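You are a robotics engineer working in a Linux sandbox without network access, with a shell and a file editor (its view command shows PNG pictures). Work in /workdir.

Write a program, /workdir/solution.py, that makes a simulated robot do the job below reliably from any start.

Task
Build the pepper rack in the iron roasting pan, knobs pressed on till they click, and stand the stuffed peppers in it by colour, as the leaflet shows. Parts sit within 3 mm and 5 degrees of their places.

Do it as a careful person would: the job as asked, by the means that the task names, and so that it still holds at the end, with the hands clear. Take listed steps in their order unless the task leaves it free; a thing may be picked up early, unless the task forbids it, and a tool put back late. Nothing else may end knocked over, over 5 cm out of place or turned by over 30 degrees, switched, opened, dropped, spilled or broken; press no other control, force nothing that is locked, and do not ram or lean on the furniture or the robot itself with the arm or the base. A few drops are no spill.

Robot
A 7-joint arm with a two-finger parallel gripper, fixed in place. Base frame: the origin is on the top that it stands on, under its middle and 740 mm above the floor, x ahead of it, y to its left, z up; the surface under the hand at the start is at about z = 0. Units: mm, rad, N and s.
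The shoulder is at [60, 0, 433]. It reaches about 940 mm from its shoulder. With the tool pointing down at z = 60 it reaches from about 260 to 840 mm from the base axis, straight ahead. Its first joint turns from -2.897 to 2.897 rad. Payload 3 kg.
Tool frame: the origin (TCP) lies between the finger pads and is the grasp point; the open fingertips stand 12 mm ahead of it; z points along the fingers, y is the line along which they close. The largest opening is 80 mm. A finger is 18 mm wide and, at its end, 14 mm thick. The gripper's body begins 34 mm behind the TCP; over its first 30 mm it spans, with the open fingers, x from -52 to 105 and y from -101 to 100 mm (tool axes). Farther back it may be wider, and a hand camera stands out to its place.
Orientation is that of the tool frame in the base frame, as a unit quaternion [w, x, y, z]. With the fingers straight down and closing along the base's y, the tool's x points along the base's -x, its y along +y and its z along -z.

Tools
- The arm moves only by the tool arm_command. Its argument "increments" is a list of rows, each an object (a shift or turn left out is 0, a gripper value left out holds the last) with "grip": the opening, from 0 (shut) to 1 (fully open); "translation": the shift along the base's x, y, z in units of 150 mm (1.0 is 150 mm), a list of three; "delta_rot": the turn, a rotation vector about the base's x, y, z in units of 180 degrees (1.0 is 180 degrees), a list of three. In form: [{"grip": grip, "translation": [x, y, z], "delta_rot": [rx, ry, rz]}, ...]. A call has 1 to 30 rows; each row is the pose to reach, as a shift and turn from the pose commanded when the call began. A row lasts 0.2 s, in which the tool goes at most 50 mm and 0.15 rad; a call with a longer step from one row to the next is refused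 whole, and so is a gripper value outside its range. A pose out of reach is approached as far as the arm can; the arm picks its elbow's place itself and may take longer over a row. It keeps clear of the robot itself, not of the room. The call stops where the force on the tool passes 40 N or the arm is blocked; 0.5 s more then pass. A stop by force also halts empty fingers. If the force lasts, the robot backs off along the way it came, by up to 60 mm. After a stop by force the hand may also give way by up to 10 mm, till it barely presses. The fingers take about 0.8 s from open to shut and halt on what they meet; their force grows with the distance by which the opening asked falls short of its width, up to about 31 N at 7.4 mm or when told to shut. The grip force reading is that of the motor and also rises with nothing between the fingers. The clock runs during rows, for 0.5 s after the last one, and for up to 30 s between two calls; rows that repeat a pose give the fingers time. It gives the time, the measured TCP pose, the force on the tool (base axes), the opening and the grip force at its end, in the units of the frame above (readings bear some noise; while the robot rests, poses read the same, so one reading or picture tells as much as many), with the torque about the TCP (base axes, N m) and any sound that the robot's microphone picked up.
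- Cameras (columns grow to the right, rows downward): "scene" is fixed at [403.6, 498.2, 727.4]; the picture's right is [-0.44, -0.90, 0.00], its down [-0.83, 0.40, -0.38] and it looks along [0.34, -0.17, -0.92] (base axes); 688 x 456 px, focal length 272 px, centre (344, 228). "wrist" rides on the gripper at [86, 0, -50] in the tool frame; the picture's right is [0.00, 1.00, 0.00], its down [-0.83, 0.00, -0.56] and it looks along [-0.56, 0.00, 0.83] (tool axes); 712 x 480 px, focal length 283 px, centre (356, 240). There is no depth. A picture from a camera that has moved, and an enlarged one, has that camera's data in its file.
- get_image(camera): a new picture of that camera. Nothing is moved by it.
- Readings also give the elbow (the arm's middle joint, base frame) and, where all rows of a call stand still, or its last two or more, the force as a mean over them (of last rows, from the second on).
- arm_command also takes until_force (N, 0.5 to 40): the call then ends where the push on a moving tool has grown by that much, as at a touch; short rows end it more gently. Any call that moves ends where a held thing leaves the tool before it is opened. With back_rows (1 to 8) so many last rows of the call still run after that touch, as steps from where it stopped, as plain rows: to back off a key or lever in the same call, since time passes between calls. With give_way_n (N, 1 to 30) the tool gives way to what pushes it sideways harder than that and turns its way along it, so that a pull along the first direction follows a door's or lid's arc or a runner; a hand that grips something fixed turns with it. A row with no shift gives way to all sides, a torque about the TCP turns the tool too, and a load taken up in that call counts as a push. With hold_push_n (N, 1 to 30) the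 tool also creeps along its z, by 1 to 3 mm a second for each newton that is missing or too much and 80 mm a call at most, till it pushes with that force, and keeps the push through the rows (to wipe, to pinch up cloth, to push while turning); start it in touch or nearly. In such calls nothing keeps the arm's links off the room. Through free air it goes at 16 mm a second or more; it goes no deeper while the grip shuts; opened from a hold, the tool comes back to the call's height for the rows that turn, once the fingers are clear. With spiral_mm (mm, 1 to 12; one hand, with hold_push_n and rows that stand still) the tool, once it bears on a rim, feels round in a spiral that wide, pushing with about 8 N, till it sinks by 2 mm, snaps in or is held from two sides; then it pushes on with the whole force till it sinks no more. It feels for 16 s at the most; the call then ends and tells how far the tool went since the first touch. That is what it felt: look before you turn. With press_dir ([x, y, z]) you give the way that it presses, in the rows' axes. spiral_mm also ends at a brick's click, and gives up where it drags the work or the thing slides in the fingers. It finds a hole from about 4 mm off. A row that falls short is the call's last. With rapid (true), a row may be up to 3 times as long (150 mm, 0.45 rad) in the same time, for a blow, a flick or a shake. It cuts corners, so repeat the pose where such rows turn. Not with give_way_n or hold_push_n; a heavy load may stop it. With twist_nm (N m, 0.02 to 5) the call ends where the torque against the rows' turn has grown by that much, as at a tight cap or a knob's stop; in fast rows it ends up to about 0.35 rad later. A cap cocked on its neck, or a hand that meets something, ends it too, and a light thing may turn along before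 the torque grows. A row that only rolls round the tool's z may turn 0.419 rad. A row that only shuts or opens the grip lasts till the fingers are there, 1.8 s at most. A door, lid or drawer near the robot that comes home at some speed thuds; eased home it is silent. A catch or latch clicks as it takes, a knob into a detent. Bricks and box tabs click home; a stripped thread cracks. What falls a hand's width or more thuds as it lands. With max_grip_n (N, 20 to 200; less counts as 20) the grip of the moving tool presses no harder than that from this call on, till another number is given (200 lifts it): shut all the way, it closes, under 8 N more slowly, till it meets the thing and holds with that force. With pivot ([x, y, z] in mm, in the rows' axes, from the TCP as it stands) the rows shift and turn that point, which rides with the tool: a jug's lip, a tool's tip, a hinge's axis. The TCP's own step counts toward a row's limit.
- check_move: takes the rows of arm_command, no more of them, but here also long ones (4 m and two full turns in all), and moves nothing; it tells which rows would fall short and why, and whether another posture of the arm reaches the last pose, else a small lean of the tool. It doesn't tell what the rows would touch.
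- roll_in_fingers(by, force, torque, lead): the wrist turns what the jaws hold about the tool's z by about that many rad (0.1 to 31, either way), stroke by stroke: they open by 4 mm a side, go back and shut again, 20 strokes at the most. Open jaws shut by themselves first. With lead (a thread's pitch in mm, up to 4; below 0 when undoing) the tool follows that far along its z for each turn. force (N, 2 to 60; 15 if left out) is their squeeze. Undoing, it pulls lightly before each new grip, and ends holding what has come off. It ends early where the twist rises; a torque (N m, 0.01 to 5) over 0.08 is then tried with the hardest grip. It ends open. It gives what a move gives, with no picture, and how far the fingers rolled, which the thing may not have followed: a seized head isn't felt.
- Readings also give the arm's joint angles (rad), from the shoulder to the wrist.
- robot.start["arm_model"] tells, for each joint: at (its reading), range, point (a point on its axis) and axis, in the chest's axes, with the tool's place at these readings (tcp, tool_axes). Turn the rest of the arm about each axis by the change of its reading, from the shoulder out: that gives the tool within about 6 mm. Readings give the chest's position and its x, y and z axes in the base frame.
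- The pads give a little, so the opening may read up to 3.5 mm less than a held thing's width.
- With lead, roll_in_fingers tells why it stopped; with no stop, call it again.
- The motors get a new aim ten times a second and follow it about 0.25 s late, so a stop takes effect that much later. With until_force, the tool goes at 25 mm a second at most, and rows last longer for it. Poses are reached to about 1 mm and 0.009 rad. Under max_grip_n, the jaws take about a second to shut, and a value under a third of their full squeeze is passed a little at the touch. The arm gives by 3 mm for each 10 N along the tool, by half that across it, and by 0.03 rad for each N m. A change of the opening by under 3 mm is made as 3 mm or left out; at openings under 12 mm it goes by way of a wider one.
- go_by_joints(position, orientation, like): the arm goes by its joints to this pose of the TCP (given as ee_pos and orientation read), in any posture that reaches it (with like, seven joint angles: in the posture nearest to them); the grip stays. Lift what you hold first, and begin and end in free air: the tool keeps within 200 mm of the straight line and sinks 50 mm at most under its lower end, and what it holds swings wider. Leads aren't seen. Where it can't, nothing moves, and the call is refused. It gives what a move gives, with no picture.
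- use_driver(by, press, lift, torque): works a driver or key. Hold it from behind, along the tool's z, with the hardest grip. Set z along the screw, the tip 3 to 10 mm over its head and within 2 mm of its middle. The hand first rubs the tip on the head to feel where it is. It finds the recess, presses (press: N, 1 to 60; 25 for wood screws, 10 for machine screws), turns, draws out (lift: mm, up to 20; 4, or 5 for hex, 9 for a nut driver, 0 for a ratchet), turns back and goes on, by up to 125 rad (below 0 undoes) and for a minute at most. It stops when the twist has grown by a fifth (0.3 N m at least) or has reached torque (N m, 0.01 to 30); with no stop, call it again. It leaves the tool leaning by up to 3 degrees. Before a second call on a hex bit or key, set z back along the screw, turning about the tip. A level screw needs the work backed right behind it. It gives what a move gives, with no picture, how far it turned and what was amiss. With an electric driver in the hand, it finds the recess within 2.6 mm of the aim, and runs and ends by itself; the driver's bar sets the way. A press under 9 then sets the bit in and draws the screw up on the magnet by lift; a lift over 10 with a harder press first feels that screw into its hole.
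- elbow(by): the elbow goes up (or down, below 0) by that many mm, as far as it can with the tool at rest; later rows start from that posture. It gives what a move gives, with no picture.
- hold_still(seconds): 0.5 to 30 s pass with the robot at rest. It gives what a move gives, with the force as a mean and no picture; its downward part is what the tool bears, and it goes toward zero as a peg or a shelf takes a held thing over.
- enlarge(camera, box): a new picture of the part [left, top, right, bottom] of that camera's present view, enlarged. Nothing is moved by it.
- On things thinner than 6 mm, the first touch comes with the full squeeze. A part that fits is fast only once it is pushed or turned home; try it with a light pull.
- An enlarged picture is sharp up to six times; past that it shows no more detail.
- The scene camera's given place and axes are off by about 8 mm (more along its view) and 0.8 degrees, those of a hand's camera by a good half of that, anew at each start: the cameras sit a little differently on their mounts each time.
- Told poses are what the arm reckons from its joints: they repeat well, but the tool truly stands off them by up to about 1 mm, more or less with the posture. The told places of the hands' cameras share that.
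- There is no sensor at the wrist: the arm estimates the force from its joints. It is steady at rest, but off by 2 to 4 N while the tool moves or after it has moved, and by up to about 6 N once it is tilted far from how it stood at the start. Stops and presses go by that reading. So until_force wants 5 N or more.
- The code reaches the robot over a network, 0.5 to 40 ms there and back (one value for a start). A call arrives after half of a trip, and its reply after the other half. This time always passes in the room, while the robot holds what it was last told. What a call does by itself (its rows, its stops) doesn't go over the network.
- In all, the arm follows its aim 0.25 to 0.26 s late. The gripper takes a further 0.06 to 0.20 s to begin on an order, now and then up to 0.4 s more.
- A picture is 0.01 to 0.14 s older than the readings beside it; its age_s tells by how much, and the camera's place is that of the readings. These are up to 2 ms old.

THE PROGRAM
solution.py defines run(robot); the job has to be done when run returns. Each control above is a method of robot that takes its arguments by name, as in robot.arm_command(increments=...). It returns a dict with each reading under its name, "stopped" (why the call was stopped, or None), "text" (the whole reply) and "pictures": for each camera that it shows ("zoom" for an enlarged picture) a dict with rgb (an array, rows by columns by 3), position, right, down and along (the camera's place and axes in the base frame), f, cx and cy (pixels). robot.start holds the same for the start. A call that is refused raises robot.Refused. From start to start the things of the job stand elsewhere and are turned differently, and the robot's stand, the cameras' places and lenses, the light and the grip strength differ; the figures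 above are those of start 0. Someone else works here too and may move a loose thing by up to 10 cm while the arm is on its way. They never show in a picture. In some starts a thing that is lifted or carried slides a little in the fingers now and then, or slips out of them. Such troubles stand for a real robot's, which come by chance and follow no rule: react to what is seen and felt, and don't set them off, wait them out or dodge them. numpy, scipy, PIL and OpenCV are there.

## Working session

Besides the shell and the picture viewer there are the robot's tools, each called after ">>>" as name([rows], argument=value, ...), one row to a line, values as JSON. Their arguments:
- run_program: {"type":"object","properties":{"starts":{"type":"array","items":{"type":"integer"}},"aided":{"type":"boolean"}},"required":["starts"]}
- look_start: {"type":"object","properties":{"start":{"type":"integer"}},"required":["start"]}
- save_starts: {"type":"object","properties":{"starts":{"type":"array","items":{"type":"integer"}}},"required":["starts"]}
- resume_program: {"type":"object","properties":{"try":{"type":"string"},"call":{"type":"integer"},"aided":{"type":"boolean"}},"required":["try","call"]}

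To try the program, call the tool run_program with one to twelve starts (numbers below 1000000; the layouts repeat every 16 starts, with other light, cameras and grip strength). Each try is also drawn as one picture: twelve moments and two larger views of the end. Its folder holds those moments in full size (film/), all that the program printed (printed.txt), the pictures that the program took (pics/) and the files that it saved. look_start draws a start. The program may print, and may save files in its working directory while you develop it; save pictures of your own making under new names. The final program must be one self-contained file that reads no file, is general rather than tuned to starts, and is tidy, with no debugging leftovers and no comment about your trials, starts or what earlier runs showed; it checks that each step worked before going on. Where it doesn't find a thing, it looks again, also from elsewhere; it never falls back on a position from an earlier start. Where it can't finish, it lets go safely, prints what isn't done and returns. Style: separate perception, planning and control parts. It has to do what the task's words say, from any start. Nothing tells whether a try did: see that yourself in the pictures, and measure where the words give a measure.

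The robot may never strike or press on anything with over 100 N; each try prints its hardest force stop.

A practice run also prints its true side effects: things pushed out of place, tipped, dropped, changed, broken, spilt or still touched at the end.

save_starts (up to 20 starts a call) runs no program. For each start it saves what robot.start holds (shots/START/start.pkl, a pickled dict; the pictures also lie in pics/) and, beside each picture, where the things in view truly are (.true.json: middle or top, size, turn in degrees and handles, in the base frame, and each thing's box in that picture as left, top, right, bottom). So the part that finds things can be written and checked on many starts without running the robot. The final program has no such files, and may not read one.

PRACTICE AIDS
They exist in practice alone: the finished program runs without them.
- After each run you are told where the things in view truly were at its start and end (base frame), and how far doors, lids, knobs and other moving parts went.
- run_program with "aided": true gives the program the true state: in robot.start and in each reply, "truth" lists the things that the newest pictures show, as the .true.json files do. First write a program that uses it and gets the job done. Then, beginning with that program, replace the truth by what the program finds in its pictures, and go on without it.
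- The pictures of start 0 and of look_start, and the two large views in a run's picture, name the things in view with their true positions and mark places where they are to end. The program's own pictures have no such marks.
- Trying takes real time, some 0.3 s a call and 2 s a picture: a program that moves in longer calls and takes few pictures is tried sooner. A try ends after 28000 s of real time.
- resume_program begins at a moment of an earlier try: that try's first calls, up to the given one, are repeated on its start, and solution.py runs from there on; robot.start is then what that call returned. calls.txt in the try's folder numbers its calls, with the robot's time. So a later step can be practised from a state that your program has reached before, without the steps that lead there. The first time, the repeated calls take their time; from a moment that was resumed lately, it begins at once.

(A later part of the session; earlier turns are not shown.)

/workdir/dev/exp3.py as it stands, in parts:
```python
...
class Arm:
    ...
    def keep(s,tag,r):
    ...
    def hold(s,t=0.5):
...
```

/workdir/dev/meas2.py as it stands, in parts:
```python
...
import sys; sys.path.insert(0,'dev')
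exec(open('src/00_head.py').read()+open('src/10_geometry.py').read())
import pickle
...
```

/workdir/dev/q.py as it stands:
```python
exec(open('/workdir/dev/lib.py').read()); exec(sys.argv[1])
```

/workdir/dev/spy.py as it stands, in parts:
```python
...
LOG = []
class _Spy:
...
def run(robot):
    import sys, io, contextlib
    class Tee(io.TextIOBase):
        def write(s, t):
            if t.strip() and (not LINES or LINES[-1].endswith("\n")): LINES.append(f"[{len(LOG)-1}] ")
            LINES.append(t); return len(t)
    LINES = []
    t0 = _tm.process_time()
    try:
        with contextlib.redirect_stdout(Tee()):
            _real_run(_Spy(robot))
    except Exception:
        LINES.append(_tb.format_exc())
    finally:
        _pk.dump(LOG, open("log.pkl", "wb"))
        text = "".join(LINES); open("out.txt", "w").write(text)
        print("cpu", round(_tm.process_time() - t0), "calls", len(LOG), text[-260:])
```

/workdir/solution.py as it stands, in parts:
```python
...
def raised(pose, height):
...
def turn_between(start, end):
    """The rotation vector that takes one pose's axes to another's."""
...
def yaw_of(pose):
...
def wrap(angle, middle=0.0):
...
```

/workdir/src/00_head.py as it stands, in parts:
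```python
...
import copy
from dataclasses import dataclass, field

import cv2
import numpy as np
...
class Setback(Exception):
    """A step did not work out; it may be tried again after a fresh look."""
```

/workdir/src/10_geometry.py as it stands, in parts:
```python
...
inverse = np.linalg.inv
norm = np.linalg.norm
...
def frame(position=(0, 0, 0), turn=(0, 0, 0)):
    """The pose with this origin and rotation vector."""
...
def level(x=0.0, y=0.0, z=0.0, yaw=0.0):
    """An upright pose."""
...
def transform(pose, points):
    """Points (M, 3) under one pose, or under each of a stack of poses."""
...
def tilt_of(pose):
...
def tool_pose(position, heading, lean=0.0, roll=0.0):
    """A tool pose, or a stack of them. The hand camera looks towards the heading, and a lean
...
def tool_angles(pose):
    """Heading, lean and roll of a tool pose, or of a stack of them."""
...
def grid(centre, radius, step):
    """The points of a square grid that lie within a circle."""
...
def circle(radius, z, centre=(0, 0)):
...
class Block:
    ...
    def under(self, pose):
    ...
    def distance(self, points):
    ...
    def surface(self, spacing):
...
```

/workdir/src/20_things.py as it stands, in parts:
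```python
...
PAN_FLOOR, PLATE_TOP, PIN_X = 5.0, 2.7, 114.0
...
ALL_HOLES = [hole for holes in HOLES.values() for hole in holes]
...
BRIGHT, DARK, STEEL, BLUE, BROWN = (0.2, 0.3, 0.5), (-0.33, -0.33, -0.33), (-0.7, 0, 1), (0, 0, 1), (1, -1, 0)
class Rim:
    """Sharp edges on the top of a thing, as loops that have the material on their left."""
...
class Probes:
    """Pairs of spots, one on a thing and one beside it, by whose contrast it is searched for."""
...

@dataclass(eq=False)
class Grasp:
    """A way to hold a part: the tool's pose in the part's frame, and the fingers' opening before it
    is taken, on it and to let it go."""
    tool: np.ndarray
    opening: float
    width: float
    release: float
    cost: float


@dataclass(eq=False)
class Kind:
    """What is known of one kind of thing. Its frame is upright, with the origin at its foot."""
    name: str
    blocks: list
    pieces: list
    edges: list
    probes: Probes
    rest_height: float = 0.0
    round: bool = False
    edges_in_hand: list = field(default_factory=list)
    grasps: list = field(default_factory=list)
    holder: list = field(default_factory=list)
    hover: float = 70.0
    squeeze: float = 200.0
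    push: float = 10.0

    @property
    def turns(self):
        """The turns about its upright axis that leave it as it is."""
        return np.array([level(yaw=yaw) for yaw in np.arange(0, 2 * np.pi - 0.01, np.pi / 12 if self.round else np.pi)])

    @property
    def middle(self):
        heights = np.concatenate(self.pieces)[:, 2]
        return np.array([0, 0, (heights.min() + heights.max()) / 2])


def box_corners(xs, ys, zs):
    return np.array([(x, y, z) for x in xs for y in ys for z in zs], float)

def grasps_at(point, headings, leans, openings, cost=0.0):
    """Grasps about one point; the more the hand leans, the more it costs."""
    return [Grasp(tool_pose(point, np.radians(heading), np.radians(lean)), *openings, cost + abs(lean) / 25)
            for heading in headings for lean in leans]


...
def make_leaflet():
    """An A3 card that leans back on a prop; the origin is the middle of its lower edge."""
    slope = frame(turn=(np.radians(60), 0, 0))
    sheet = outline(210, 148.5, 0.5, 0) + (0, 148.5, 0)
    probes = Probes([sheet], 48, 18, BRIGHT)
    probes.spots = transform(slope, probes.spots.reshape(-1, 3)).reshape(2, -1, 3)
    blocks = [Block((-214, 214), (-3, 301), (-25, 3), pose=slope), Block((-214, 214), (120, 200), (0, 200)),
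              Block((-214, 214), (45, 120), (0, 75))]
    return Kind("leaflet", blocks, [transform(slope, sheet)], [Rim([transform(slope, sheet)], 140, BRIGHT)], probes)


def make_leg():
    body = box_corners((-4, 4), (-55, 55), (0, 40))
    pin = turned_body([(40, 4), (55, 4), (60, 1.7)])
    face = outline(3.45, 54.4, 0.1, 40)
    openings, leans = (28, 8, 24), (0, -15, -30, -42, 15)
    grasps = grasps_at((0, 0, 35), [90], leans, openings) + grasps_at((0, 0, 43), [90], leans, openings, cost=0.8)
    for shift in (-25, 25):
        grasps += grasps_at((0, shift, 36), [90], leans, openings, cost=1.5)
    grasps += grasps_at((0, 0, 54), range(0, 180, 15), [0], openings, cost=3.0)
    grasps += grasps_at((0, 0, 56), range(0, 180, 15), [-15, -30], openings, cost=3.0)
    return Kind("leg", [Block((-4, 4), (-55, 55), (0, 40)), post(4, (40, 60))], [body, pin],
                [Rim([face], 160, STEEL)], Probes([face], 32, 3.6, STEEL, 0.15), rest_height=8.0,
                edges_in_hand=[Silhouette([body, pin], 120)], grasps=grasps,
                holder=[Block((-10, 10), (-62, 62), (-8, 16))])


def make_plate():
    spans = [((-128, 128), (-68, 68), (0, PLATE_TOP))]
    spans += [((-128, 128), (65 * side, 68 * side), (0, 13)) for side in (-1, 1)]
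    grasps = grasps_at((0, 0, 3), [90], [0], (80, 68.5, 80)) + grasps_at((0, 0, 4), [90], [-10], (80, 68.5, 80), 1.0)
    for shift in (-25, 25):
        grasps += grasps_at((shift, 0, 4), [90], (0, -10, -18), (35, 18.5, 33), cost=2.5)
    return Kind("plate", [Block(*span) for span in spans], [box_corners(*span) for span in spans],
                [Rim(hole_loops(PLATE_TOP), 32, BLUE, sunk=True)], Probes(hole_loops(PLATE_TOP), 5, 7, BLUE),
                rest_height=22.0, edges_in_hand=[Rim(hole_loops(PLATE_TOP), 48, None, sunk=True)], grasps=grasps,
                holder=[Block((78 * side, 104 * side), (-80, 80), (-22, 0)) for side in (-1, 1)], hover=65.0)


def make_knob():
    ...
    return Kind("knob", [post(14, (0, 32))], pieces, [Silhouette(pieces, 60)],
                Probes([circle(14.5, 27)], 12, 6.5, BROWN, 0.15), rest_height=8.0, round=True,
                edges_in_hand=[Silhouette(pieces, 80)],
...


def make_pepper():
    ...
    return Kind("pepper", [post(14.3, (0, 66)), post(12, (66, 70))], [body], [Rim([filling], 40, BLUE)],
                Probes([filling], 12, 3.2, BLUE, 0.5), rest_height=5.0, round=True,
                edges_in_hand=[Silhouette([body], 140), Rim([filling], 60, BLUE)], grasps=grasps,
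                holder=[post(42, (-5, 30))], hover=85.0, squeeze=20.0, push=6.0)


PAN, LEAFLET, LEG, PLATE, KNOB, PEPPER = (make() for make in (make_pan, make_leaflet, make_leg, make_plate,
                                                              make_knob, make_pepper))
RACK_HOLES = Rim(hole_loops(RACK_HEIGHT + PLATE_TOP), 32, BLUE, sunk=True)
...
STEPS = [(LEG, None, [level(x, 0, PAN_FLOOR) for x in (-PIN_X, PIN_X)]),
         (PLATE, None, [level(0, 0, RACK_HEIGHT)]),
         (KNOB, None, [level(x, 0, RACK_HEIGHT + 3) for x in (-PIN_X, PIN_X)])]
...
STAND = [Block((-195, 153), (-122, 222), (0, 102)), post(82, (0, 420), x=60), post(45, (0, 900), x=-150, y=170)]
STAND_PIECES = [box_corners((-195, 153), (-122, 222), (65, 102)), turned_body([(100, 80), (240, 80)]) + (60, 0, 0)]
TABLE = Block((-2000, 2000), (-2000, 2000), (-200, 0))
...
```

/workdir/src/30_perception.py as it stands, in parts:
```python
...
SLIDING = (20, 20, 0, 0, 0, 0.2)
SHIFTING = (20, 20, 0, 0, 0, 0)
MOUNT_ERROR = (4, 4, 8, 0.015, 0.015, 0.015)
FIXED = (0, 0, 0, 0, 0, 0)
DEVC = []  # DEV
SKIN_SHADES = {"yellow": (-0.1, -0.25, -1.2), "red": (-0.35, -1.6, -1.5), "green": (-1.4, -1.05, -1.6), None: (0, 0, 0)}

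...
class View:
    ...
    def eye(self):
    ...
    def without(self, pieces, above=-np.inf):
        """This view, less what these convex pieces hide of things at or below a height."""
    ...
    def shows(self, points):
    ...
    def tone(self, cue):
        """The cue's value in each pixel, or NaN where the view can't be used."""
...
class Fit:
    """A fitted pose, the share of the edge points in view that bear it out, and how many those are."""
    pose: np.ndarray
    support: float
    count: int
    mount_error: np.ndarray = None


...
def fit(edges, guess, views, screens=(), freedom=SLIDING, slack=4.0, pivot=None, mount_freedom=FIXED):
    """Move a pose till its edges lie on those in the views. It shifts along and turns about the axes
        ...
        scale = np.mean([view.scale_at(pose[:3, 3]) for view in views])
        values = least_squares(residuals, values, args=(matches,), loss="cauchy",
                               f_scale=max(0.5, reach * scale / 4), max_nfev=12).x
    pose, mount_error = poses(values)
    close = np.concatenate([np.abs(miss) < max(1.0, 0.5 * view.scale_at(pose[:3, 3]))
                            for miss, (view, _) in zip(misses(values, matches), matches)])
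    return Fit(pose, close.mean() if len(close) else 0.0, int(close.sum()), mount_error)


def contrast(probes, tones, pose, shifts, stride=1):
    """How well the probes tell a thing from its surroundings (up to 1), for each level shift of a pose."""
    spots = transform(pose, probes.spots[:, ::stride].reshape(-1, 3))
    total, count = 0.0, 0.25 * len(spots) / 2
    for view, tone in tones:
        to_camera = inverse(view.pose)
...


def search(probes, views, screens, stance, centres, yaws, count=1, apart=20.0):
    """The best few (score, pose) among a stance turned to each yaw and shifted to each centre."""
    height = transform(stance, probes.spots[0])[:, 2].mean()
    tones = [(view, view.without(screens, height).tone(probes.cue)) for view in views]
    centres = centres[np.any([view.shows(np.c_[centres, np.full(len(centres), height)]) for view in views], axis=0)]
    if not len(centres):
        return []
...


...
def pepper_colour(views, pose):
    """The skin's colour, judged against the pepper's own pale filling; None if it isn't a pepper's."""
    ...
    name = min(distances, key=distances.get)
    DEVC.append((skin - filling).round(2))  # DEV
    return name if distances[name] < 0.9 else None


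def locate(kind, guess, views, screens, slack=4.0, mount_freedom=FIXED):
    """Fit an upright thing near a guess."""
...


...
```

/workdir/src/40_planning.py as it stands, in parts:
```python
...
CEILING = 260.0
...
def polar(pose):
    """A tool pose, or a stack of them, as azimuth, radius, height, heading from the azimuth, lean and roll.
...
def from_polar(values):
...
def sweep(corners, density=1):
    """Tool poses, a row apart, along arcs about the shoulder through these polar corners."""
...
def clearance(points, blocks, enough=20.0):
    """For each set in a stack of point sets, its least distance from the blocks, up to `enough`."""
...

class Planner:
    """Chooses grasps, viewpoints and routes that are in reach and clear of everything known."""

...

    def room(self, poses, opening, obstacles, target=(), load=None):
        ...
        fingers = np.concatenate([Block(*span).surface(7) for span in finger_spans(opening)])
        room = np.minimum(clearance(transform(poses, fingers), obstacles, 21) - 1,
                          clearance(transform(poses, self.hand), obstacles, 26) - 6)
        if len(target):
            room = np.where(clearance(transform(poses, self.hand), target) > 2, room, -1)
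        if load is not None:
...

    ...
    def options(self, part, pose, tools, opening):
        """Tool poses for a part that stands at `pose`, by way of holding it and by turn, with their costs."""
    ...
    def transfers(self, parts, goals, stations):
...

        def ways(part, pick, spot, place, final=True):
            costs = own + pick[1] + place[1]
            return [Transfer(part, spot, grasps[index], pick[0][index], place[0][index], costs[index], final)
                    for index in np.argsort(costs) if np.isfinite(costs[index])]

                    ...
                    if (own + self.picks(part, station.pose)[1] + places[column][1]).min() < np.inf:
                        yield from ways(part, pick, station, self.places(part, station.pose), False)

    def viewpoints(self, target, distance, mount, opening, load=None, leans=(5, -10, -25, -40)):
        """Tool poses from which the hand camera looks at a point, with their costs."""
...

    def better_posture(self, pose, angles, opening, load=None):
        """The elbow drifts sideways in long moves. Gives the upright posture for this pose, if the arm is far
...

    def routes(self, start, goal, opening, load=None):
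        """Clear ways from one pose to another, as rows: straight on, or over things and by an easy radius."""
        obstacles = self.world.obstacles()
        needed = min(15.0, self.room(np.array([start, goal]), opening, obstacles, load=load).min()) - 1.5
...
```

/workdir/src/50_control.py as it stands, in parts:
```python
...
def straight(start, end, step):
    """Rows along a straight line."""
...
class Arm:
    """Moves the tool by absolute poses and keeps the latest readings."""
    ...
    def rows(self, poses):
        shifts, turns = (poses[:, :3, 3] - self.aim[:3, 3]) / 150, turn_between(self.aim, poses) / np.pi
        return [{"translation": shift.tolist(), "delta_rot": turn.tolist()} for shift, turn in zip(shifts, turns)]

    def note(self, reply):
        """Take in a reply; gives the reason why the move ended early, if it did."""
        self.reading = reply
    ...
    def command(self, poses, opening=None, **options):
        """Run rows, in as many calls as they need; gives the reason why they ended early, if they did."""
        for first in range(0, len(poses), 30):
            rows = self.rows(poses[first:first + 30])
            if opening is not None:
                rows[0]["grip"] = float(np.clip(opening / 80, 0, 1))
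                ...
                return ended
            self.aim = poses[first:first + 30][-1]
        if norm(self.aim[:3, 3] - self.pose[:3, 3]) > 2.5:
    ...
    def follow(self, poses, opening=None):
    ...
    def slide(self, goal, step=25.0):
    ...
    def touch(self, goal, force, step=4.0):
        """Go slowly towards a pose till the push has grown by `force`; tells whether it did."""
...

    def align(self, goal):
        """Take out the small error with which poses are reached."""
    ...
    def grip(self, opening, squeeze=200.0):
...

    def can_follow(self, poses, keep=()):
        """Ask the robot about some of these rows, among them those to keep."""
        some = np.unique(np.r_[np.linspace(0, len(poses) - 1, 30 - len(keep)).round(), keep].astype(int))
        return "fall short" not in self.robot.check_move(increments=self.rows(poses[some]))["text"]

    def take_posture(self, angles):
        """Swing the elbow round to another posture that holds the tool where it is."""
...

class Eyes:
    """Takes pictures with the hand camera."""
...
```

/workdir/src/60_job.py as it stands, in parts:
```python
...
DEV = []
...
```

```bash
cd /workdir; cp -r src src_v1; python - <<'EOF'
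import re
def sub(path, old, new, count=1):
    s=open(path).read()
    assert old in s, (path, old[:60])
    open(path,'w').write(s.replace(old,new,count))

# ---------------- things
p='src/20_things.py'
sub(p,"Probes([circle(14.5, 27)], 12, 6.5, BROWN, 0.15)","Probes([circle(14.5, 27)], 12, 6.5, BROWN, 0.3)")
s=open(p).read()
s=s[:s.index('@dataclass(eq=False)\nclass Thing:')]+'''@dataclass(eq=False)
class Thing:
    kind: Kind
    pose: np.ndarray
    colour: str = None

    @property
    def name(self):
        return f"{self.colour} {self.kind.name}" if self.colour else self.kind.name

    @property
    def middle(self):
        return transform(self.pose, self.kind.middle)

    def blocks(self):
        return [block.under(self.pose) for block in self.kind.blocks]

    def pieces(self):
        return [transform(self.pose, piece) for piece in self.kind.pieces]


@dataclass(eq=False)
class Spot:
    """A place for a part: a pose in the frame of the thing that it belongs to, else in the base frame."""
    kind: Kind
    offset: np.ndarray
    owner: Thing = None
    colour: str = None

    @property
    def pose(self):
        return self.offset if self.owner is None else self.owner.pose @ self.offset


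@dataclass(eq=False)
class Hold:
    """A part in the fingers, with its pose in the tool's frame."""
    part: Thing
    grasp: Grasp
    pose: np.ndarray

    def points(self):
        return np.concatenate([block.under(self.pose).surface(8) for block in self.part.kind.blocks])


class World:
    """Where the program believes that things are."""

    def __init__(self):
        self.pan = None
        self.leaflet = None
        self.steps = []
        self.built = {}
        self.loose = []
        self.lost = []
        self.hold = None
        self.holders = []
        self.vacated = []

    def set_pan(self, pan):
        self.pan = pan
        self.steps = [[Spot(kind, seat, pan, colour) for seat in seats] for kind, colour, seats in STEPS]

    def open_seats(self):
        """The empty seats of the first step that isn't done."""
        return next(filter(None, ([seat for seat in step if seat not in self.built] for step in self.steps)), [])

    def things(self, *left_out):
        known = [self.pan, self.leaflet, *self.loose, *self.built.values()]
        return [thing for thing in known if thing is not None and thing not in left_out]

    def obstacles(self, *left_out):
        return [TABLE] + STAND + self.holders + [block for thing in self.things(*left_out) for block in thing.blocks()]

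    def screens(self, *left_out):
        """The convex pieces that may hide things from a camera."""
        return STAND_PIECES + [piece for thing in self.things(*left_out) for piece in thing.pieces()]

    def supply(self, kind, colour=None):
        return [part for part in self.loose if part.kind is kind and colour in (None, part.colour)]

    def add(self, part):
        """Take note of a loose part, and of what holds it if it stands as it was laid out."""
        self.loose.append(part)
        if tilt_of(part.pose) < 0.15 and abs(part.pose[2, 3] - part.kind.rest_height) < 2:
            self.holders += [block.under(part.pose) for block in part.kind.holder]

    def lose(self, part):
        """A part is not where it was believed to be. Its pose stays, as the place to search round."""
        self.loose = [other for other in self.loose if other is not part]
        self.built = {seat: other for seat, other in self.built.items() if other is not part}
        self.lost.append(part)

    def move(self, thing, pose):
        thing.pose = pose
        if thing is self.pan:
            for seat, part in self.built.items():
                part.pose = seat.pose

    def edges_of(self, thing):
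        """A thing's edges; the plate's holes count among the pan's once the plate is on."""
        racked = thing is self.pan and any(seat.kind is PLATE for seat in self.built)
        return thing.kind.edges + [RACK_HOLES] * racked

'''
open(p,'w').write(s)

# ---------------- perception
p='src/30_perception.py'
sub(p,"DEVC = []  # DEV\n","")
sub(p,"    DEVC.append((skin - filling).round(2))  # DEV\n","")
sub(p,'''    """A fitted pose, the share of the edge points in view that bear it out, and how many those are."""
    pose: np.ndarray
    support: float
    count: int
    mount_error: np.ndarray = None
''','''    """A fitted pose, the share of the edge points in view that bear it out, and how far (mm) they leave
    it free to shift."""
    pose: np.ndarray
    support: float
    doubt: float
    mount_error: np.ndarray
''')
sub(p,'''        values = least_squares(residuals, values, args=(matches,), loss="cauchy",
                               f_scale=max(0.5, reach * scale / 4), max_nfev=12).x
''','''        solution = least_squares(residuals, values, args=(matches,), loss="cauchy",
                                 f_scale=max(0.5, reach * scale / 4), max_nfev=12)
        values = solution.x
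''')
sub(p,'''    return Fit(pose, close.mean() if len(close) else 0.0, int(close.sum()), mount_error)
''','''    slopes = solution.jac[:len(close)][close]
    deviations = np.sqrt(np.diag(inverse(slopes.T @ slopes + np.eye(len(values))))) * spread[free]
    return Fit(pose, close.mean() if len(close) else 0.0, deviations.max(), mount_error)
''')
s=open(p).read()
s=s[:s.index('def locate(')]+'''def locate(thing, views, world, slack=4.0, mount_freedom=FIXED):
    """Fit a standing thing near where it is believed to be. Gives the fit and how clearly (up to 1) the
    views show the thing there."""
    kind, screens = thing.kind, world.screens(thing)
    result = fit(world.edges_of(thing), thing.pose, views, screens + thing.pieces() * kind.hides_its_edges,
                 SHIFTING if kind.round else SLIDING, slack, mount_freedom=mount_freedom)
    tones = tones_for(kind.probes, views, screens, result.pose)
    return result, contrast(kind.probes, tones, result.pose, np.zeros((1, 2)), caution=0.1)[0]


def recognise(thing, views, world, slack=4.0):
    """The thing's pose, if the views plainly show it near where it is believed to be."""
    result, clearness = locate(thing, views, world, slack)
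    plain = result.support > 0.65 and result.doubt < 0.5 and (clearness > 0.3 or thing is world.pan)
    if plain and (thing.kind is not PEPPER or pepper_colour(views, result.pose) == thing.colour):
        return result.pose
    return None


def find(kind, views, world, centre, radius, count=1, mount_freedom=FIXED):
    """Up to `count` standing things of a kind within a circle, the clearest first, each with its fit."""
    gap, size = kind.probes.gap, norm(kind.probes.spots[0, :, :2], axis=1).max()
    yaws = [0.0] if kind.round else np.arange(0, 2 * np.pi if kind is LEAFLET else np.pi, 1.2 * gap / size)
    centres = grid(centre, radius, 0.8 * gap)
    for block in STAND + [block for thing in world.things() for block in thing.blocks()]:
        height = np.clip(block.pose[2, 3], kind.rest_height + 2, kind.rest_height + 2 * kind.middle[2])
        centres = centres[block.distance(np.c_[centres, np.full(len(centres), height)]) > 0]
    rated = []
    for score, pose in search(kind.probes, views, world.screens(), level(z=kind.rest_height), centres, yaws, 2 * count + 2):
        if score > 0.3:
            result, clearness = locate(Thing(kind, pose), views, world, 1.2 * gap, mount_freedom)
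            rated.append((score * result.support, Thing(kind, result.pose), result))
    found = []
    for merit, thing, result in sorted(rated, key=lambda entry: -entry[0]):
        if kind is PEPPER:
            thing.colour = pepper_colour(views, thing.pose)
        if merit > kind.least_merit and (kind is not PEPPER or thing.colour) \\
                and all(norm(thing.middle - other.middle) > 25 for other, _ in found):
            found.append((thing, result))
    return found[:count]


def fit_in_hand(hold, view):
    """Fit a held part to a view from the hand. Between the pads it can shift, swing about the line along
    which they close and, if they hold it by a round piece, spin."""
    kind, tool = hold.part.kind, view.carrier
    pivot = level(*tool[:3, 3], tool_angles(tool)[0])
    freedom = (3, 0.7, 3, 0.01, 0.08, hold.grasp.spin)
    return fit(kind.edges_in_hand, tool @ hold.pose, [view], (), freedom, 3.0, pivot)

'''
open(p,'w').write(s)
sub(p,'''def contrast(probes, tones, pose, shifts, stride=1):
    """How well the probes tell a thing from its surroundings (up to 1), for each level shift of a pose."""
    spots = transform(pose, probes.spots[:, ::stride].reshape(-1, 3))
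    total, count = 0.0, 0.25 * len(spots) / 2
''','''def tones_for(probes, views, screens, pose):
    """Each view with its picture of the probes' cue, less what is hidden at the probes' height."""
    height = transform(pose, probes.spots[0])[:, 2].mean()
    return [(view, view.without(screens, height).tone(probes.cue)) for view in views]


def contrast(probes, tones, pose, shifts, stride=1, caution=0.25):
    """How well the probes tell a thing from its surroundings (up to 1), for each level shift of a pose.
    With more caution, a thing that is only partly in view scores less."""
    spots = transform(pose, probes.spots[:, ::stride].reshape(-1, 3))
    total, count = 0.0, caution * len(spots) / 2
''')
sub(p,'''    tones = [(view, view.without(screens, height).tone(probes.cue)) for view in views]
    centres =''','''    tones = tones_for(probes, views, screens, stance)
    centres =''')

p='src/20_things.py'
sub(p,'''    release: float
    cost: float
''','''    release: float
    cost: float
    spin: float
''')
sub(p,'''    round: bool = False
''','''    least_merit: float = 0.5
    round: bool = False
    hides_its_edges: bool = False
''')
sub(p,'''def grasps_at(point, headings, leans, openings, cost=0.0):
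    """Grasps about one point; the more the hand leans, the more it costs."""
    return [Grasp(tool_pose(point, np.radians(heading), np.radians(lean)), *openings, cost + abs(lean) / 25)
''','''def grasps_at(point, headings, leans, openings, cost=0.0, spin=0.0):
    """Grasps about one point; the more the hand leans, the more it costs."""
    return [Grasp(tool_pose(point, np.radians(heading), np.radians(lean)), *openings, cost + abs(lean) / 25, spin)
''')
sub(p,"[0], openings, cost=3.0)","[0], openings, cost=3.0, spin=0.08)")
sub(p,"[-15, -30], openings, cost=3.0)","[-15, -30], openings, cost=3.0, spin=0.08)")
sub(p,"Probes([face], 32, 3.6, STEEL, 0.15), rest_height=8.0,\n","Probes([face], 32, 3.6, STEEL, 0.15), rest_height=8.0, hides_its_edges=True,\n")
sub(p,"rest_height=22.0, edges_in_hand=","rest_height=22.0, hides_its_edges=True,\n                edges_in_hand=")
sub(p,"[Rim([transform(slope, sheet)], 140, BRIGHT)], probes)","[Rim([transform(slope, sheet)], 140, BRIGHT)], probes,\n                least_merit=0.3)")
sub(p,"BLUE, 0.5), rest_height=5.0, round=True,","BLUE, 0.5), rest_height=5.0, least_merit=0.3, round=True,")
EOF
python dev/q.py "
import os,collections
for run in sorted(os.listdir('runs')):
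    f='runs/'+run+'/out.txt'
    if run[:3] in('014','015','009') and os.path.exists(f):
        o=[]
        for l in open(f):
            w=l.split(' ',2)
            if len(w)>2 and w[2].startswith('[(') and w[1]!='pepper': o.append(w[1][:4]+' '+' '.join(str(m) for m in sorted([e[0] for e in eval(w[2])])[::-1][:3 if w[1] in('leg','knob') else 2]))
        print(run,' | '.join(o))
" | head -30
```

```text
009_start0 leaf 0.67 0.59 | pan 0.71 0.71 | plat 0.68 0.55 | leg 0.76 0.76 0.59 | knob 0.76 0.76 0.73
009_start10 leaf 0.69 0.58 | pan 0.9 0.69 | plat 0.75 0.59
009_start13 leaf 0.7 0.68 | pan 0.74 0.65 | plat 0.66 0.53 | leg 0.77 0.72 0.63 | knob 0.77 0.72 0.72
009_start6 leaf 0.63 0.57 | pan 0.89 0.74 | plat 0.9 0.64 | leg 0.79 0.75 0.69 | knob 0.77 0.77 0.72
009_start8 leaf 0.71 0.66 | pan 0.75 0.69 | plat 0.85 0.62 | leg 0.76 0.71 0.6 | knob 0.81 0.77 0.69
009_start9 leaf 0.65 0.61 | pan 0.92 0.71 | plat 0.9 0.67 | leg 0.76 0.72 0.6 | knob 0.77 0.71 0.68
014_start0 pan 0.55 0.47 | leaf 0.45 0.42 | plat 0.86 0.54 | leg 0.7 0.68 0.45 | knob 0.76 0.73 0.27
014_start1 pan 0.76 0.43 | leaf 0.52 0.48 | plat 0.89 0.67
014_start10 pan 0.75 0.39 | leaf 0.43 0.38 | plat 0.79 0.53 | leg 0.71 0.64 0.42 | knob 0.81 0.77 0.31
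014_start15 pan 0.88 0.48 | leaf 0.47 0.45 | plat 0.89 0.51 | leg 0.82 0.8 0.4 | knob 0.77 0.75 0.33
014_start3 pan 0.8 0.51 | leaf 0.46 0.45 | plat 0.91 0.61 | leg 0.83 0.78 0.68 | knob 0.78 0.69 0.3
014_start5 pan 0.88 0.32 | leaf 0.45 0.21 | plat 0.81 0.57 | leg 0.72 0.69 0.47 | knob 0.83 0.73 0.3
015_start1 pan 0.75 0.39 | leaf 0.42 0.2 | plat 0.88 0.68 | leg 0.75 0.73 0.53 | knob 0.72 0.65 0.34
015_start11 pan 0.69 0.4 | leaf 0.43 0.21 | plat 0.84 0.5 | leg 0.83 0.81 0.54 | knob 0.79 0.3 0.3
015_start12 pan 0.8 0.34 | leaf 0.46 0.45 | plat 0.91 0.68 | leg 0.76 0.75 0.52 | knob 0.8 0.34 0.29
015_start14 pan 0.83 0.31 | leaf 0.4 0.4 | plat 0.91 0.69 | leg 0.76 0.74 0.52 | knob 0.81 0.67 0.31
015_start2 pan 0.86 0.42 | leaf 0.43 0.24 | plat 0.9 0.56 | leg 0.74 0.65 0.44 | knob 0.76 0.29 0.28
015_start22 pan 0.84 0.5 | leaf 0.36 0.3 | plat 0.86 0.5 | leg 0.67 0.66 0.42 | knob 0.76 0.74 0.29
015_start24 pan 0.81 0.34 | leaf 0.47 0.45 | plat 0.88 0.53 | leg 0.71 0.65 0.48 | knob 0.8 0.75 0.3
015_start7 pan 0.84 0.4 | leaf 0.38 0.21 | plat 0.89 0.61 | leg 0.8 0.75 0.51 | knob 0.8 0.75 0.32
```

```bash
cd /workdir; python - <<'EOF'
def sub(path, old, new, count=1):
    s=open(path).read()
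    assert old in s, (path, old[:60])
    open(path,'w').write(s.replace(old,new,count))
p='src/30_perception.py'
sub(p,'''                and all(norm(thing.middle - other.middle) > 25 for other, _ in found):''',
'''                and all(block.distance(thing.middle) > 10 for other, _ in found for block in other.blocks()):''')

p='src/40_planning.py'
s=open(p).read()
a=s.index('@dataclass\nclass Transfer'); b=s.index('class Planner')
s=s[:a]+'''@dataclass
class Transfer:
    """One move of a part: where it goes, how it is held, and the tool's poses at both ends."""
    part: Thing
    spot: Spot
    grasp: Grasp
    pick: np.ndarray
    place: np.ndarray
    cost: float


'''+s[b:]
open(p,'w').write(s)
sub(p,'''        def ways(part, pick, spot, place, final=True):''','''        def ways(part, pick, spot, place):''')
sub(p,"costs[index], final)","costs[index])")
sub(p,"self.places(part, station.pose), False)","self.places(part, station.pose))")
sub(p,'''    def viewpoints(self''','''    def placings(self, hold, spot):
        """The tool poses that put a held part on a spot, best first."""
        (poses,), (cost,) = self.options(hold.part, spot.pose, [inverse(hold.pose)], hold.grasp.release)
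        return [poses[index] for index in np.argsort(cost) if np.isfinite(cost[index])]

    def stations(self, kind):
        """Free spots where a part can stand for a while: where its like stood, and for a leg in the pan."""
        world = self.world
        spots = [spot for spot in world.vacated[::-1] if spot.kind is kind]
        if kind is LEG:
            spots = world.steps[0] + [Spot(LEG, level(x, 0, PAN_FLOOR, yaw), world.pan)
                                      for x, yaw in ((-50, 0), (50, 0), (0, 0), (0, np.pi / 2))]
        others = [block for thing in world.things(world.pan) for block in thing.blocks()]
        return [spot for spot in spots
                if clearance(transform(spot.pose, np.concatenate(kind.pieces))[None], others)[0] > 5]

    def viewpoints(self''')
sub(p,'''        room = np.minimum(clearance(transform(poses, fingers), obstacles, 21) - 1,
                          clearance(transform(poses, self.hand), obstacles, 26) - 6)
''','''        hand = transform(poses, self.hand)
        room = np.min([clearance(transform(poses, fingers), obstacles, 21) - 1, clearance(hand, obstacles, 26) - 6,
                       (clearance(hand, STAND, 46) - 6) / 2], axis=0)
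''')
sub(p,"clearance(transform(poses, self.hand), target) > 2","clearance(hand, target) > 2")

p='src/50_control.py'
s=open(p).read()
s=s.replace('''        shifts, turns = (poses[:, :3, 3] - self.aim[:3, 3]) / 150, turn_between(self.aim, poses) / np.pi
        return [''','''        shifts, turns = (poses[:, :3, 3] - self.aim[:3, 3]) / 150, turn_between(self.aim, poses) / np.pi
        for previous, turn in zip(turns, turns[1:]):
            if previous @ turn < -0.3:
                turn -= 2 * turn / norm(turn)
        return [''')
s=s.replace('''        for first in range(0, len(poses), 30):
            rows = self.rows(poses[first:first + 30])
''','''        for batch in np.array_split(poses, (len(poses) + 21) // 22):
            rows = self.rows(batch)
''').replace("self.aim = poses[first:first + 30][-1]","self.aim = batch[-1]")
s=s.replace('''    def align(self, goal):''','''    def feel_in(self, force):
        """Bear down on what has been met, and feel round for the way in."""
        self.command(np.array([self.aim] * 3), hold_push_n=force, spiral_mm=5.0, press_dir=[0, 0, -1])
        self.aim = self.pose

    def align(self, goal):''')
s=s.replace('''    def can_follow(self, poses, keep=()):
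        """Ask the robot about some of these rows, among them those to keep."""
        some = np.unique(np.r_[np.linspace(0, len(poses) - 1, 30 - len(keep)).round(), keep].astype(int))
''','''    def can_follow(self, poses):
        some = np.unique(np.linspace(0, len(poses) - 1, 30).round().astype(int))
''')
a=s.index('class Eyes:')
s=s[:a]+'''class Mover:
    """Takes the hand, with what it holds, from place to place."""

    def __init__(self, arm, planner, world):
        self.arm, self.planner, self.world = arm, planner, world

    @property
    def load(self):
        return None if self.world.hold is None else self.world.hold.points()

    def mend_posture(self):
        arm = self.arm
        angles = self.planner.better_posture(arm.aim, np.array(arm.reading["joint angles"]), arm.opening, self.load)
        if angles is not None:
            arm.take_posture(angles)

    def travel(self, goal, opening=None):
        """Go to a pose, in stretches between which the posture is mended; tells whether there was a way."""
        arm = self.arm
        for _ in range(6):
            self.mend_posture()
            for route in islice(self.planner.routes(arm.aim, goal, max(arm.opening, opening or 0), self.load), 8):
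                swing = np.abs(polar(route)[:, 0] - polar(arm.aim)[0])
                stretch = route[swing < 0.9] if swing.max() > 1.3 else route
                if arm.can_follow(stretch):
                    break
            else:
                return False
            arm.follow(stretch, opening)
            if len(stretch) == len(route):
                self.mend_posture()
                return True
        return False

    def rise(self, height):
        """Go straight up to a height, and outwards as well where the robot's own body is in the way."""
        arm = self.arm
        for outward in (0, 8, 16, 30):
            goal = from_polar(polar(arm.aim) + (0, outward, max(0, height - arm.aim[2, 3]), 0, 0, 0))
            ended = arm.command(straight(arm.aim, goal, 12 if outward else 25))
            if not ended:
                return
            if not ended.startswith("out of reach"):
                break
        raise Setback(f"the hand could not rise: {ended[:90]}")


'''+s[a:]
open(p,'w').write(s)
sub('src/00_head.py',"from dataclasses import dataclass, field\n","from dataclasses import dataclass, field\nfrom itertools import islice\n")
EOF
cat > src/60_job.py <<'EOF'
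# ======================================================================================== the job

class Scout:
    """Takes the hand camera round, and keeps the world up to date with what it shows."""

    def __init__(self, eyes, mover, planner, world):
        self.eyes, self.mover, self.planner, self.world = eyes, mover, planner, world
        self.arm = mover.arm

    def look(self, thing=None):
        """A view from where the hand is, enlarged on a thing."""
        hold = self.world.hold
        carried = [] if hold is None else [transform(self.arm.pose @ hold.pose, piece) for piece in hold.part.kind.pieces]
        return self.eyes.look(None if thing is None else np.concatenate(thing.pieces()), carried)

    def views_of(self, target, sides, distance=240.0, thing=None):
        """Views of a point. Each side is a wished heading, from the way that the arm points, and lean (degrees)."""
        views = []
        poses, cost = self.planner.viewpoints(target, distance, self.eyes.camera.mount, self.arm.opening, self.mover.load)
        _, _, _, headings, leans, _ = np.degrees(polar(poses).T)
        for heading, lean in sides:
            wished = cost + np.abs(headings - heading) / 30 + np.abs(leans - lean) / 20
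            for index in np.argsort(wished)[:4]:
                if np.isfinite(wished[index]) and self.mover.travel(poses[index]):
                    views.append(self.look(thing))
                    cost[index] = np.inf
                    break
        return views

    def scan(self, azimuths=(65, 20, -25, -70)):
        """Views of the whole table, from high up and close to the robot."""
        start = polar(self.arm.aim)
        azimuths = np.radians(azimuths) * (1 if start[0] > 0 else -1)
        stops = [(azimuth, 340, CEILING, 0, 0, 0) for azimuth in azimuths]
        stops += [(azimuth, 320, CEILING, 0, np.radians(-25), 0) for azimuth in azimuths[::-1]]
        corners, views = [start, np.r_[start[:2], CEILING, start[3:]], np.r_[start[0], 340, CEILING, start[3:]]], []
        for stop in np.array(stops):
            self.arm.follow(sweep(corners + [stop]))
            views.append(self.look())
            corners = [stop]
        return views

    def spot_on_table(self, kind, views, mount_freedom=FIXED):
        """Find one large thing in a scan, which is added to if need be. The fit may correct the camera's mount."""
        for azimuths in ((), (80, 42, 0, -45), (55, 10, -35, -80)):
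            views += self.scan(azimuths) if azimuths else []
            for thing, result in find(kind, views, self.world, (250, 0), 620, mount_freedom=mount_freedom):
                self.eyes.camera.mount = self.eyes.camera.mount @ result.mount_error
                return thing
        raise Setback(f"the {kind.name} was not found")

    def calibrate(self, plate):
        """Work out how the camera sits from views of the plate's holes; gives the views."""
        for sides in ([(-70, -25), (-20, 5), (20, -40), (70, -10), (120, -25)], [(90, -40), (45, 5), (0, -25), (-45, -10)]):
            views = self.views_of(plate.middle, sides, 225.0)
            result, _ = locate(plate, views, self.world, 9, MOUNT_ERROR)
            if result.support > 0.85 and len(views) > 2:
                self.eyes.camera.mount = self.eyes.camera.mount @ result.mount_error
                plate.pose = result.pose
                return views
            plate.pose = next((thing.pose for thing, _ in find(PLATE, views[-1:], self.world, plate.middle, 130)), plate.pose)
        raise Setback("the hand camera could not be calibrated on the plate")

    def survey(self):
        world = self.world
        views = self.scan()
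        world.set_pan(self.spot_on_table(PAN, views, MOUNT_ERROR))
        world.leaflet = self.spot_on_table(LEAFLET, views)
        plate = self.spot_on_table(PLATE, views, MOUNT_ERROR)
        close = self.calibrate(plate)
        world.add(plate)
        for kind in (LEG, KNOB):
            self.gather(kind, 2, plate.middle, 260, close)
        self.find_pan_again()
        peppers = find(PEPPER, views, world, world.pan.middle, 520, len(ALL_HOLES))
        centre = np.median([pepper.middle for pepper, _ in peppers] or [world.pan.middle], axis=0)
        self.gather(PEPPER, len(ALL_HOLES), centre, 200)

    def gather(self, kind, count, centre, radius, views=()):
        """Find so many more parts of a kind round a place, from more and more sides and ever farther out."""
        centre = np.r_[centre[:2], 30]
        for heading, offset in ((0, 0), (70, 0), (-60, 0), (20, 120), (20, 120), (20, 120), (20, 120), (100, 0)):
            bearing = np.radians(90 * len(views))
            target = centre + offset * np.array([np.cos(bearing), np.sin(bearing), 0])
            views = views or self.views_of(target, [(heading, -20)], 260.0)
            for part, _ in find(kind, views, self.world, centre, radius + offset, count):
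                self.world.add(part)
                count -= 1
            if not count:
                return
            views = ()
        raise Setback(f"a {kind.name} was not found")

    def confirm(self, thing, views, slack=4.0):
        """Tells whether the views show a thing where it is believed to be, and sharpens that belief."""
        pose = recognise(thing, views, self.world, slack) if views else None
        if pose is not None:
            self.world.move(thing, pose)
        return pose is not None

    def find_pan_again(self):
        world, pan = self.world, self.world.pan
        for side in ((0, -20), (70, -25), (-60, -10), (120, -25)):
            views = self.views_of(pan.middle, [side], 270.0)
            if self.confirm(pan, views, 10):
                return
            for moved, _ in find(PAN, views, World(), pan.middle, 130) if views else []:
                world.move(pan, min(moved.pose @ PAN.turns, key=lambda pose: norm(turn_between(pose, pan.pose))))
                if self.confirm(pan, views):
                    return
        raise Setback("the pan was not found again")

    def find_lost(self):
        """Search for the lost parts, and for their neighbours where these have moved too."""
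        world = self.world
        while world.lost:
            centre = world.lost[0].middle
            views = self.views_of(np.r_[centre[:2], 30], [(0, -20), (60, -20)], 260.0)
            for part in [part for part in world.loose if norm(part.middle - centre) < 250]:
                if any(view.shows(part.middle) for view in views) and not self.confirm(part, views):
                    world.lose(part)
            for kind in (PLATE, LEG, KNOB, PEPPER):
                missing = [part for part in world.lost if part.kind is kind]
                if missing:
                    middles = np.array([part.middle for part in missing])
                    known = len(world.loose)
                    try:
                        self.gather(kind, len(missing), middles.mean(0), 130 + np.ptp(middles, axis=0).max() / 2, views)
                    finally:
                        for part in missing[:len(world.loose) - known]:
                            world.lost.remove(part)

    def measure_hold(self):
        """See how the part lies in the fingers now."""
        hold = self.world.hold
        view = self.eyes.look(transform(self.arm.pose @ hold.pose, np.concatenate(hold.part.kind.pieces)))
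        result = fit_in_hand(hold, view)
        if result.support > 0.55:
            hold.pose = inverse(view.carrier) @ result.pose


class Job:
    """The leaflet's steps, each checked and, after a setback, tried again."""

    PATIENCE = 6

    def __init__(self, robot):
        self.world = World()
        self.arm = Arm(robot)
        self.planner = Planner(robot.start, self.world)
        self.mover = Mover(self.arm, self.planner, self.world)
        self.scout = Scout(Eyes(robot, self.arm), self.mover, self.planner, self.world)

    def run(self):
        world = self.world
        self.scout.survey()
        setbacks, most_built, troubled = 0, 0, False
        while True:
            try:
                if troubled:
                    self.recover()
                troubled = False
                if world.open_seats():
                    self.advance(world.open_seats())
                elif self.inspect():
                    return
            except Setback as setback:
                setbacks, troubled = setbacks + 1, True
                if setbacks > self.PATIENCE:
                    raise
                print(f"Setback: {setback}.")
            if len(world.built) > most_built:
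                setbacks, most_built = 0, len(world.built)

    def advance(self, seats):
        """Bring one part to one of these seats, or a stage nearer to it."""
        kind = seats[0].kind
        self.scout.find_lost()
        parts = self.world.supply(kind, seats[0].colour)
        if not parts:
            raise Setback(f"there is no {seats[0].colour or 'other'} {kind.name}")
        transfers = self.planner.transfers(parts, seats, self.planner.stations(kind))
        transfer = next(filter(self.approach, islice(transfers, 20)), None)
        if transfer is None:
            raise Setback(f"no way was found to move a {parts[0].name}")
        self.take(transfer)
        self.deliver(transfer.spot, seats)

    def approach(self, transfer):
        """Go to above a part, and tell whether the whole of its transfer can be made from there."""
        part, grasp = transfer.part, transfer.grasp
        above, over = raised(transfer.pick, part.kind.hover), raised(transfer.place, part.kind.hover)
        load = Hold(part, grasp, inverse(transfer.pick) @ part.pose).points()
        onward = next(self.planner.routes(above, over, grasp.width, load, part), None)
        return (onward is not None and self.mover.travel(above, grasp.opening)
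                and self.arm.can_follow(np.concatenate([straight(above, transfer.pick, 6), straight(transfer.pick, above, 6)]))
                and self.arm.can_follow(np.concatenate([onward, straight(over, transfer.place, 20)])))

    def take(self, transfer):
        arm, world, part, grasp = self.arm, self.world, transfer.part, transfer.grasp
        tool = inverse(part.pose) @ transfer.pick
        if not self.scout.confirm(part, [self.scout.look(part)]):
            world.lose(part)
            raise Setback(f"the {part.name} is not where it was")
        near = raised(part.pose @ tool, 28)
        arm.slide(near)
        arm.align(near)
        touched = arm.touch(raised(arm.aim, -28), 8.0)
        if not touched:
            arm.grip(0, part.kind.squeeze)
        if touched or abs(arm.opening - grasp.width) > 3:
            arm.grip(grasp.opening)
            world.lose(part)
            raise Setback(f"the fingers did not get hold of the {part.name}")
        world.loose.remove(part)
        world.vacated.append(Spot(part.kind, part.pose))
        world.hold = Hold(part, grasp, inverse(arm.pose) @ part.pose)
        top = arm.aim[2, 3] + part.kind.hover
        arm.slide(raised(arm.aim, 24), 8)
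        self.mover.rise(top)

    def deliver(self, wished, seats):
        """Put the held part on the wished spot, else on one of the seats, else where it can be taken afresh."""
        part = self.world.hold.part
        spots = dict.fromkeys([wished] + seats + self.planner.stations(part.kind))
        misfits = 0
        for spot in spots:
            while (misfits < 2 or spot not in seats) and misfits < 5 and self.hover_over(spot):
                if self.lower_onto(spot, misfits > 0):
                    return self.let_go(spot, spot in seats and (spot is wished or wished in seats))
                misfits += 1
                print(f"Setback: the {part.name} did not go home.")
        raise Setback(f"the {part.name} could not be put down")

    def placing(self, spot):
        """The tool pose nearest to the present one that puts the held part on a spot."""
        poses = spot.pose @ spot.kind.turns @ inverse(self.world.hold.pose)
        return min(poses, key=lambda pose: norm(turn_between(pose, self.arm.aim)))

    def hover_over(self, spot):
        """Bring the held part over a spot, and see to it that both are where they are believed to be."""
        world, scout = self.world, self.scout
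        for _ in range(4):
            places = self.planner.placings(world.hold, spot)[:3]
            if not any(self.mover.travel(raised(place, spot.kind.hover)) for place in places):
                return False
            planned = self.placing(spot)
            self.check_hold()
            scout.measure_hold()
            if spot.owner is world.pan and not scout.confirm(world.pan, [scout.look(world.pan)]):
                back = self.arm.aim
                scout.find_pan_again()
                if not self.mover.travel(back):
                    continue
            place = self.placing(spot)
            if norm((place - planned)[:3, 3]) < 4 and norm(turn_between(planned, place)) < 0.05:
                return True
        return False

    def lower_onto(self, spot, feel):
        """Lower the held part; tells whether it went home. If not, it is raised again."""
        arm, kind = self.arm, spot.kind
        place = self.placing(spot)
        near = raised(place, kind.lead)
        arm.slide(near)
        arm.align(near)
        arm.sounds.clear()
        touched = arm.touch(raised(arm.aim, -kind.lead - 10), kind.push, 3)
        if touched and feel and kind is not PEPPER and (arm.pose - place)[2, 3] > 9:
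            arm.feel_in(kind.push)
        clicks = kind is KNOB and spot.owner is not None
        for force in (22, 32) if clicks and touched and (arm.pose - place)[2, 3] < 9 else ():
            if not any("snap" in sound for sound in arm.sounds):
                arm.touch(raised(arm.aim, -8), force, 1)
        self.check_hold()
        if any("snap" in sound for sound in arm.sounds) if clicks else touched and (arm.pose - place)[2, 3] < 5:
            return True
        self.mover.rise(place[2, 3] + kind.hover)
        return False

    def let_go(self, spot, final):
        """Open the fingers, rise, and look whether the part stands as it should."""
        arm, world, scout = self.arm, self.world, self.scout
        part, release = world.hold.part, world.hold.grasp.release
        arm.grip(release)
        part.pose, world.hold = spot.pose, None
        if final:
            world.built[spot] = part
        else:
            world.loose.append(part)
        top = arm.aim[2, 3] + part.kind.hover
        arm.slide(raised(arm.aim, 20), 10)
        self.mover.rise(top)
        if final and not self.stands_right(spot, [scout.look(world.pan)]):
            self.review([spot])

    def stands_right(self, seat, views):
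        part = self.world.built[seat]
        self.scout.confirm(self.world.pan, views)
        pose = recognise(part, views, self.world) if views else None
        return pose is not None and norm((pose - seat.pose)[:2, 3]) < 3.5

    def review(self, seats):
        """Look at built parts from other sides; those that no view shows in their seats are lost."""
        for side in ((0, -10), (80, -25), (-60, -25)):
            if seats:
                views = self.scout.views_of(np.mean([seat.pose[:3, 3] for seat in seats], axis=0) + (0, 0, 30), [side],
                                            thing=self.world.pan)
                seats = [seat for seat in seats if not self.stands_right(seat, views)]
        for seat in seats:
            self.world.lose(self.world.built[seat])
        if seats:
            raise Setback(f"a {seats[0].kind.name} does not stand in its place")

    def inspect(self):
        self.review([seat for seat in self.world.built if seat.kind.round])
        return True

    def check_hold(self):
        hold = self.world.hold
        if hold is not None and self.arm.opening < hold.grasp.width - 5:
            raise Setback(f"the {hold.part.name} slipped out of the fingers")

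    def recover(self):
        """After a setback: see whether the part is still held, get clear, and put it down if it is."""
        arm, world, hold = self.arm, self.world, self.world.hold
        arm.grip(0, hold.part.kind.squeeze) if hold else None
        if hold is not None and arm.opening < hold.grasp.width - 5:
            hold.part.pose, world.hold = arm.pose @ hold.pose, None
            world.lose(hold.part)
        self.mover.rise(max(arm.aim[2, 3], 150))
        self.scout.find_pan_again()
        if world.hold is not None:
            seats = world.open_seats()
            self.deliver(seats[0], seats)

    def give_up(self):
        """Set down what is held, take the hand clear and tell what is left."""
        arm, world = self.arm, self.world
        try:
            if world.hold is not None:
                arm.touch(raised(arm.aim, -arm.aim[2, 3]), 6.0)
                arm.grip(world.hold.grasp.release)
            self.mover.rise(max(arm.aim[2, 3], 180))
        except Setback as setback:
            print(f"The hand is not clear: {setback}.")
        for step, (kind, colour, seats) in zip(world.steps or [[]] * len(STEPS), STEPS):
            left = len(seats) - sum(seat in world.built for seat in step)
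            if left:
                print(f"Not done: {left} x {Thing(kind, None, colour).name}.")


def run(robot):
    job = Job(robot)
    try:
        job.run()
        print("The rack is built and the peppers stand in it.")
    except (Setback, robot.Refused) as reason:
        print(f"Giving up: {reason}.")
        job.give_up()
EOF
python - <<'EOF'
def sub(path, old, new, count=1):
    s=open(path).read()
    assert old in s, (path, old[:60])
    open(path,'w').write(s.replace(old,new,count))
p='/workdir/src/20_things.py'
sub(p,"    hover: float = 70.0\n","    hover: float = 70.0\n    lead: float = 28.0\n")
sub(p,"hover=85.0, squeeze","hover=85.0, lead=52.0, squeeze")
p='/workdir/src/40_planning.py'
sub(p,'''    def routes(self, start, goal, opening, load=None):
        """Clear ways from one pose to another, as rows: straight on, or over things and by an easy radius."""
        obstacles = self.world.obstacles()''','''    def routes(self, start, goal, opening, load=None, left_out=None):
        """Clear ways from one pose to another, as rows: straight on, or over things and by an easy radius."""
        obstacles = self.world.obstacles(left_out)''')
p='/workdir/src/60_job.py'
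sub(p,'''        for heading, offset in ((0, 0), (70, 0), (-60, 0), (20, 120), (20, 120), (20, 120), (20, 120), (100, 0)):
            bearing = np.radians(90 * len(views))
            target = centre + offset * np.array([np.cos(bearing), np.sin(bearing), 0])
            views = views or self.views_of(target, [(heading, -20)], 260.0)
            for part, _ in find(kind, views, self.world, centre, radius + offset, count):
''','''        for heading, *offset in ((0, 0, 0), (70, 0, 0), (-60, 0, 0), (20, 130, 0), (20, 0, 130), (20, -130, 0), (20, 0, -130)):
            views = views or self.views_of(centre + (*offset, 0), [(heading, -20)], 260.0)
            for part, _ in find(kind, views, self.world, centre, radius + 1.5 * norm(offset), count):
''')
sub('/workdir/src/30_perception.py','''    centres = centres[np.any([view.shows(np.c_[centres, np.full(len(centres), height)]) for view in views], axis=0)]
''','''    shown = [view.shows(np.c_[centres, np.full(len(centres), height)]) for view in views]
    centres = centres[np.flatnonzero(np.any(shown, axis=0))]
''')
EOF
cat > dev/hooks.py <<'EOF'

# ---- practice only: prints the measures behind each decision
DEV = []
def _r(a, n=1): return np.round(a, n).tolist()
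_locate = locate
_in_find = [0]
def locate(thing, views, world, slack=4.0, mount_freedom=FIXED):
    r, c = _locate(thing, views, world, slack, mount_freedom)
    if _in_find[0]: _in_find.append((round(float(r.support), 2), round(float(c), 2), *r.pose[:2, 3].round().astype(int).tolist()))
    else: print(" see", thing.name, "sup %.2f clear %.2f doubt %.2f" % (r.support, c, r.doubt), _r((r.pose - thing.pose)[:2, 3]), _r(np.degrees(wrap(yaw_of(r.pose) - yaw_of(thing.pose)))))
    return r, c
_find = find
def find(kind, views, world, centre, radius, count=1, *a, **k):
    _in_find[:] = [1]
    try: found = _find(kind, views, world, centre, radius, count, *a, **k)
    finally: _in_find[0] = 0
    print("find", kind.name, len(found), "of", count, [(t.colour or "")[:1] + str(t.pose[:3, 3].round().astype(int).tolist()) for t, _ in found], "|", _in_find[1:count + 4])
    return found
_fih = fit_in_hand
def fit_in_hand(hold, view):
    r = _fih(hold, view); tool = view.carrier
    pivot = level(*tool[:3, 3], tool_angles(tool)[0]); ch = inverse(pivot) @ r.pose @ inverse(tool @ hold.pose) @ pivot
    print(" hand", hold.part.name, "sup %.2f doubt %.2f" % (r.support, r.doubt), _r(ch[:3, 3]), _r(np.degrees(turn_between(np.eye(4), ch))))
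    DEV.append((len(LOG) - 1, hold.part.kind.name, hold.pose, view.camera.mount, hold.grasp.spin, tool, r.pose))
    return r
_take = Job.take
def _take2(self, t):
    print("TAKE", t.part.name, round(t.cost, 1), _r(np.degrees(polar(t.pick)[3:5]), 0), _r(np.degrees(polar(t.place)[3:5]), 0), _r(t.grasp.tool[:3, 3]), self.arm.reading["time_s"])
    _take(self, t)
Job.take = _take2
_let = Job.let_go
def _let2(self, spot, final):
    print(" seated", _r((self.arm.pose - self.placing(spot))[:3, 3]), self.arm.sounds, final)
    _let(self, spot, final)
Job.let_go = _let2
_run0 = run
def run(robot):
    try: _run0(robot)
    finally:
        robot.get_image(camera="scene"); _pk.dump(DEV, open("dev.pkl", "wb"))
EOF
python - <<'EOF'
s=open('/workdir/dev/spy.py').read()
s=s.replace('''print("cpu", round(_tm.process_time() - t0), "calls", len(LOG), text[-260:])''','''print("cpu", round(_tm.process_time() - t0), "calls", len(LOG), "|".join(l[:70] for l in text.splitlines() if "etback" in l or "Giving" in l or "Error" in l or "is built" in l)[-300:])''')
open('/workdir/dev/spy.py','w').write(s)
EOF
./mk.sh dev/hooks.py dev/spy.py; python -m pyflakes solution.py 2>&1 | head
```

```text
1635 solution.py
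python3.13: No module named pyflakes
```

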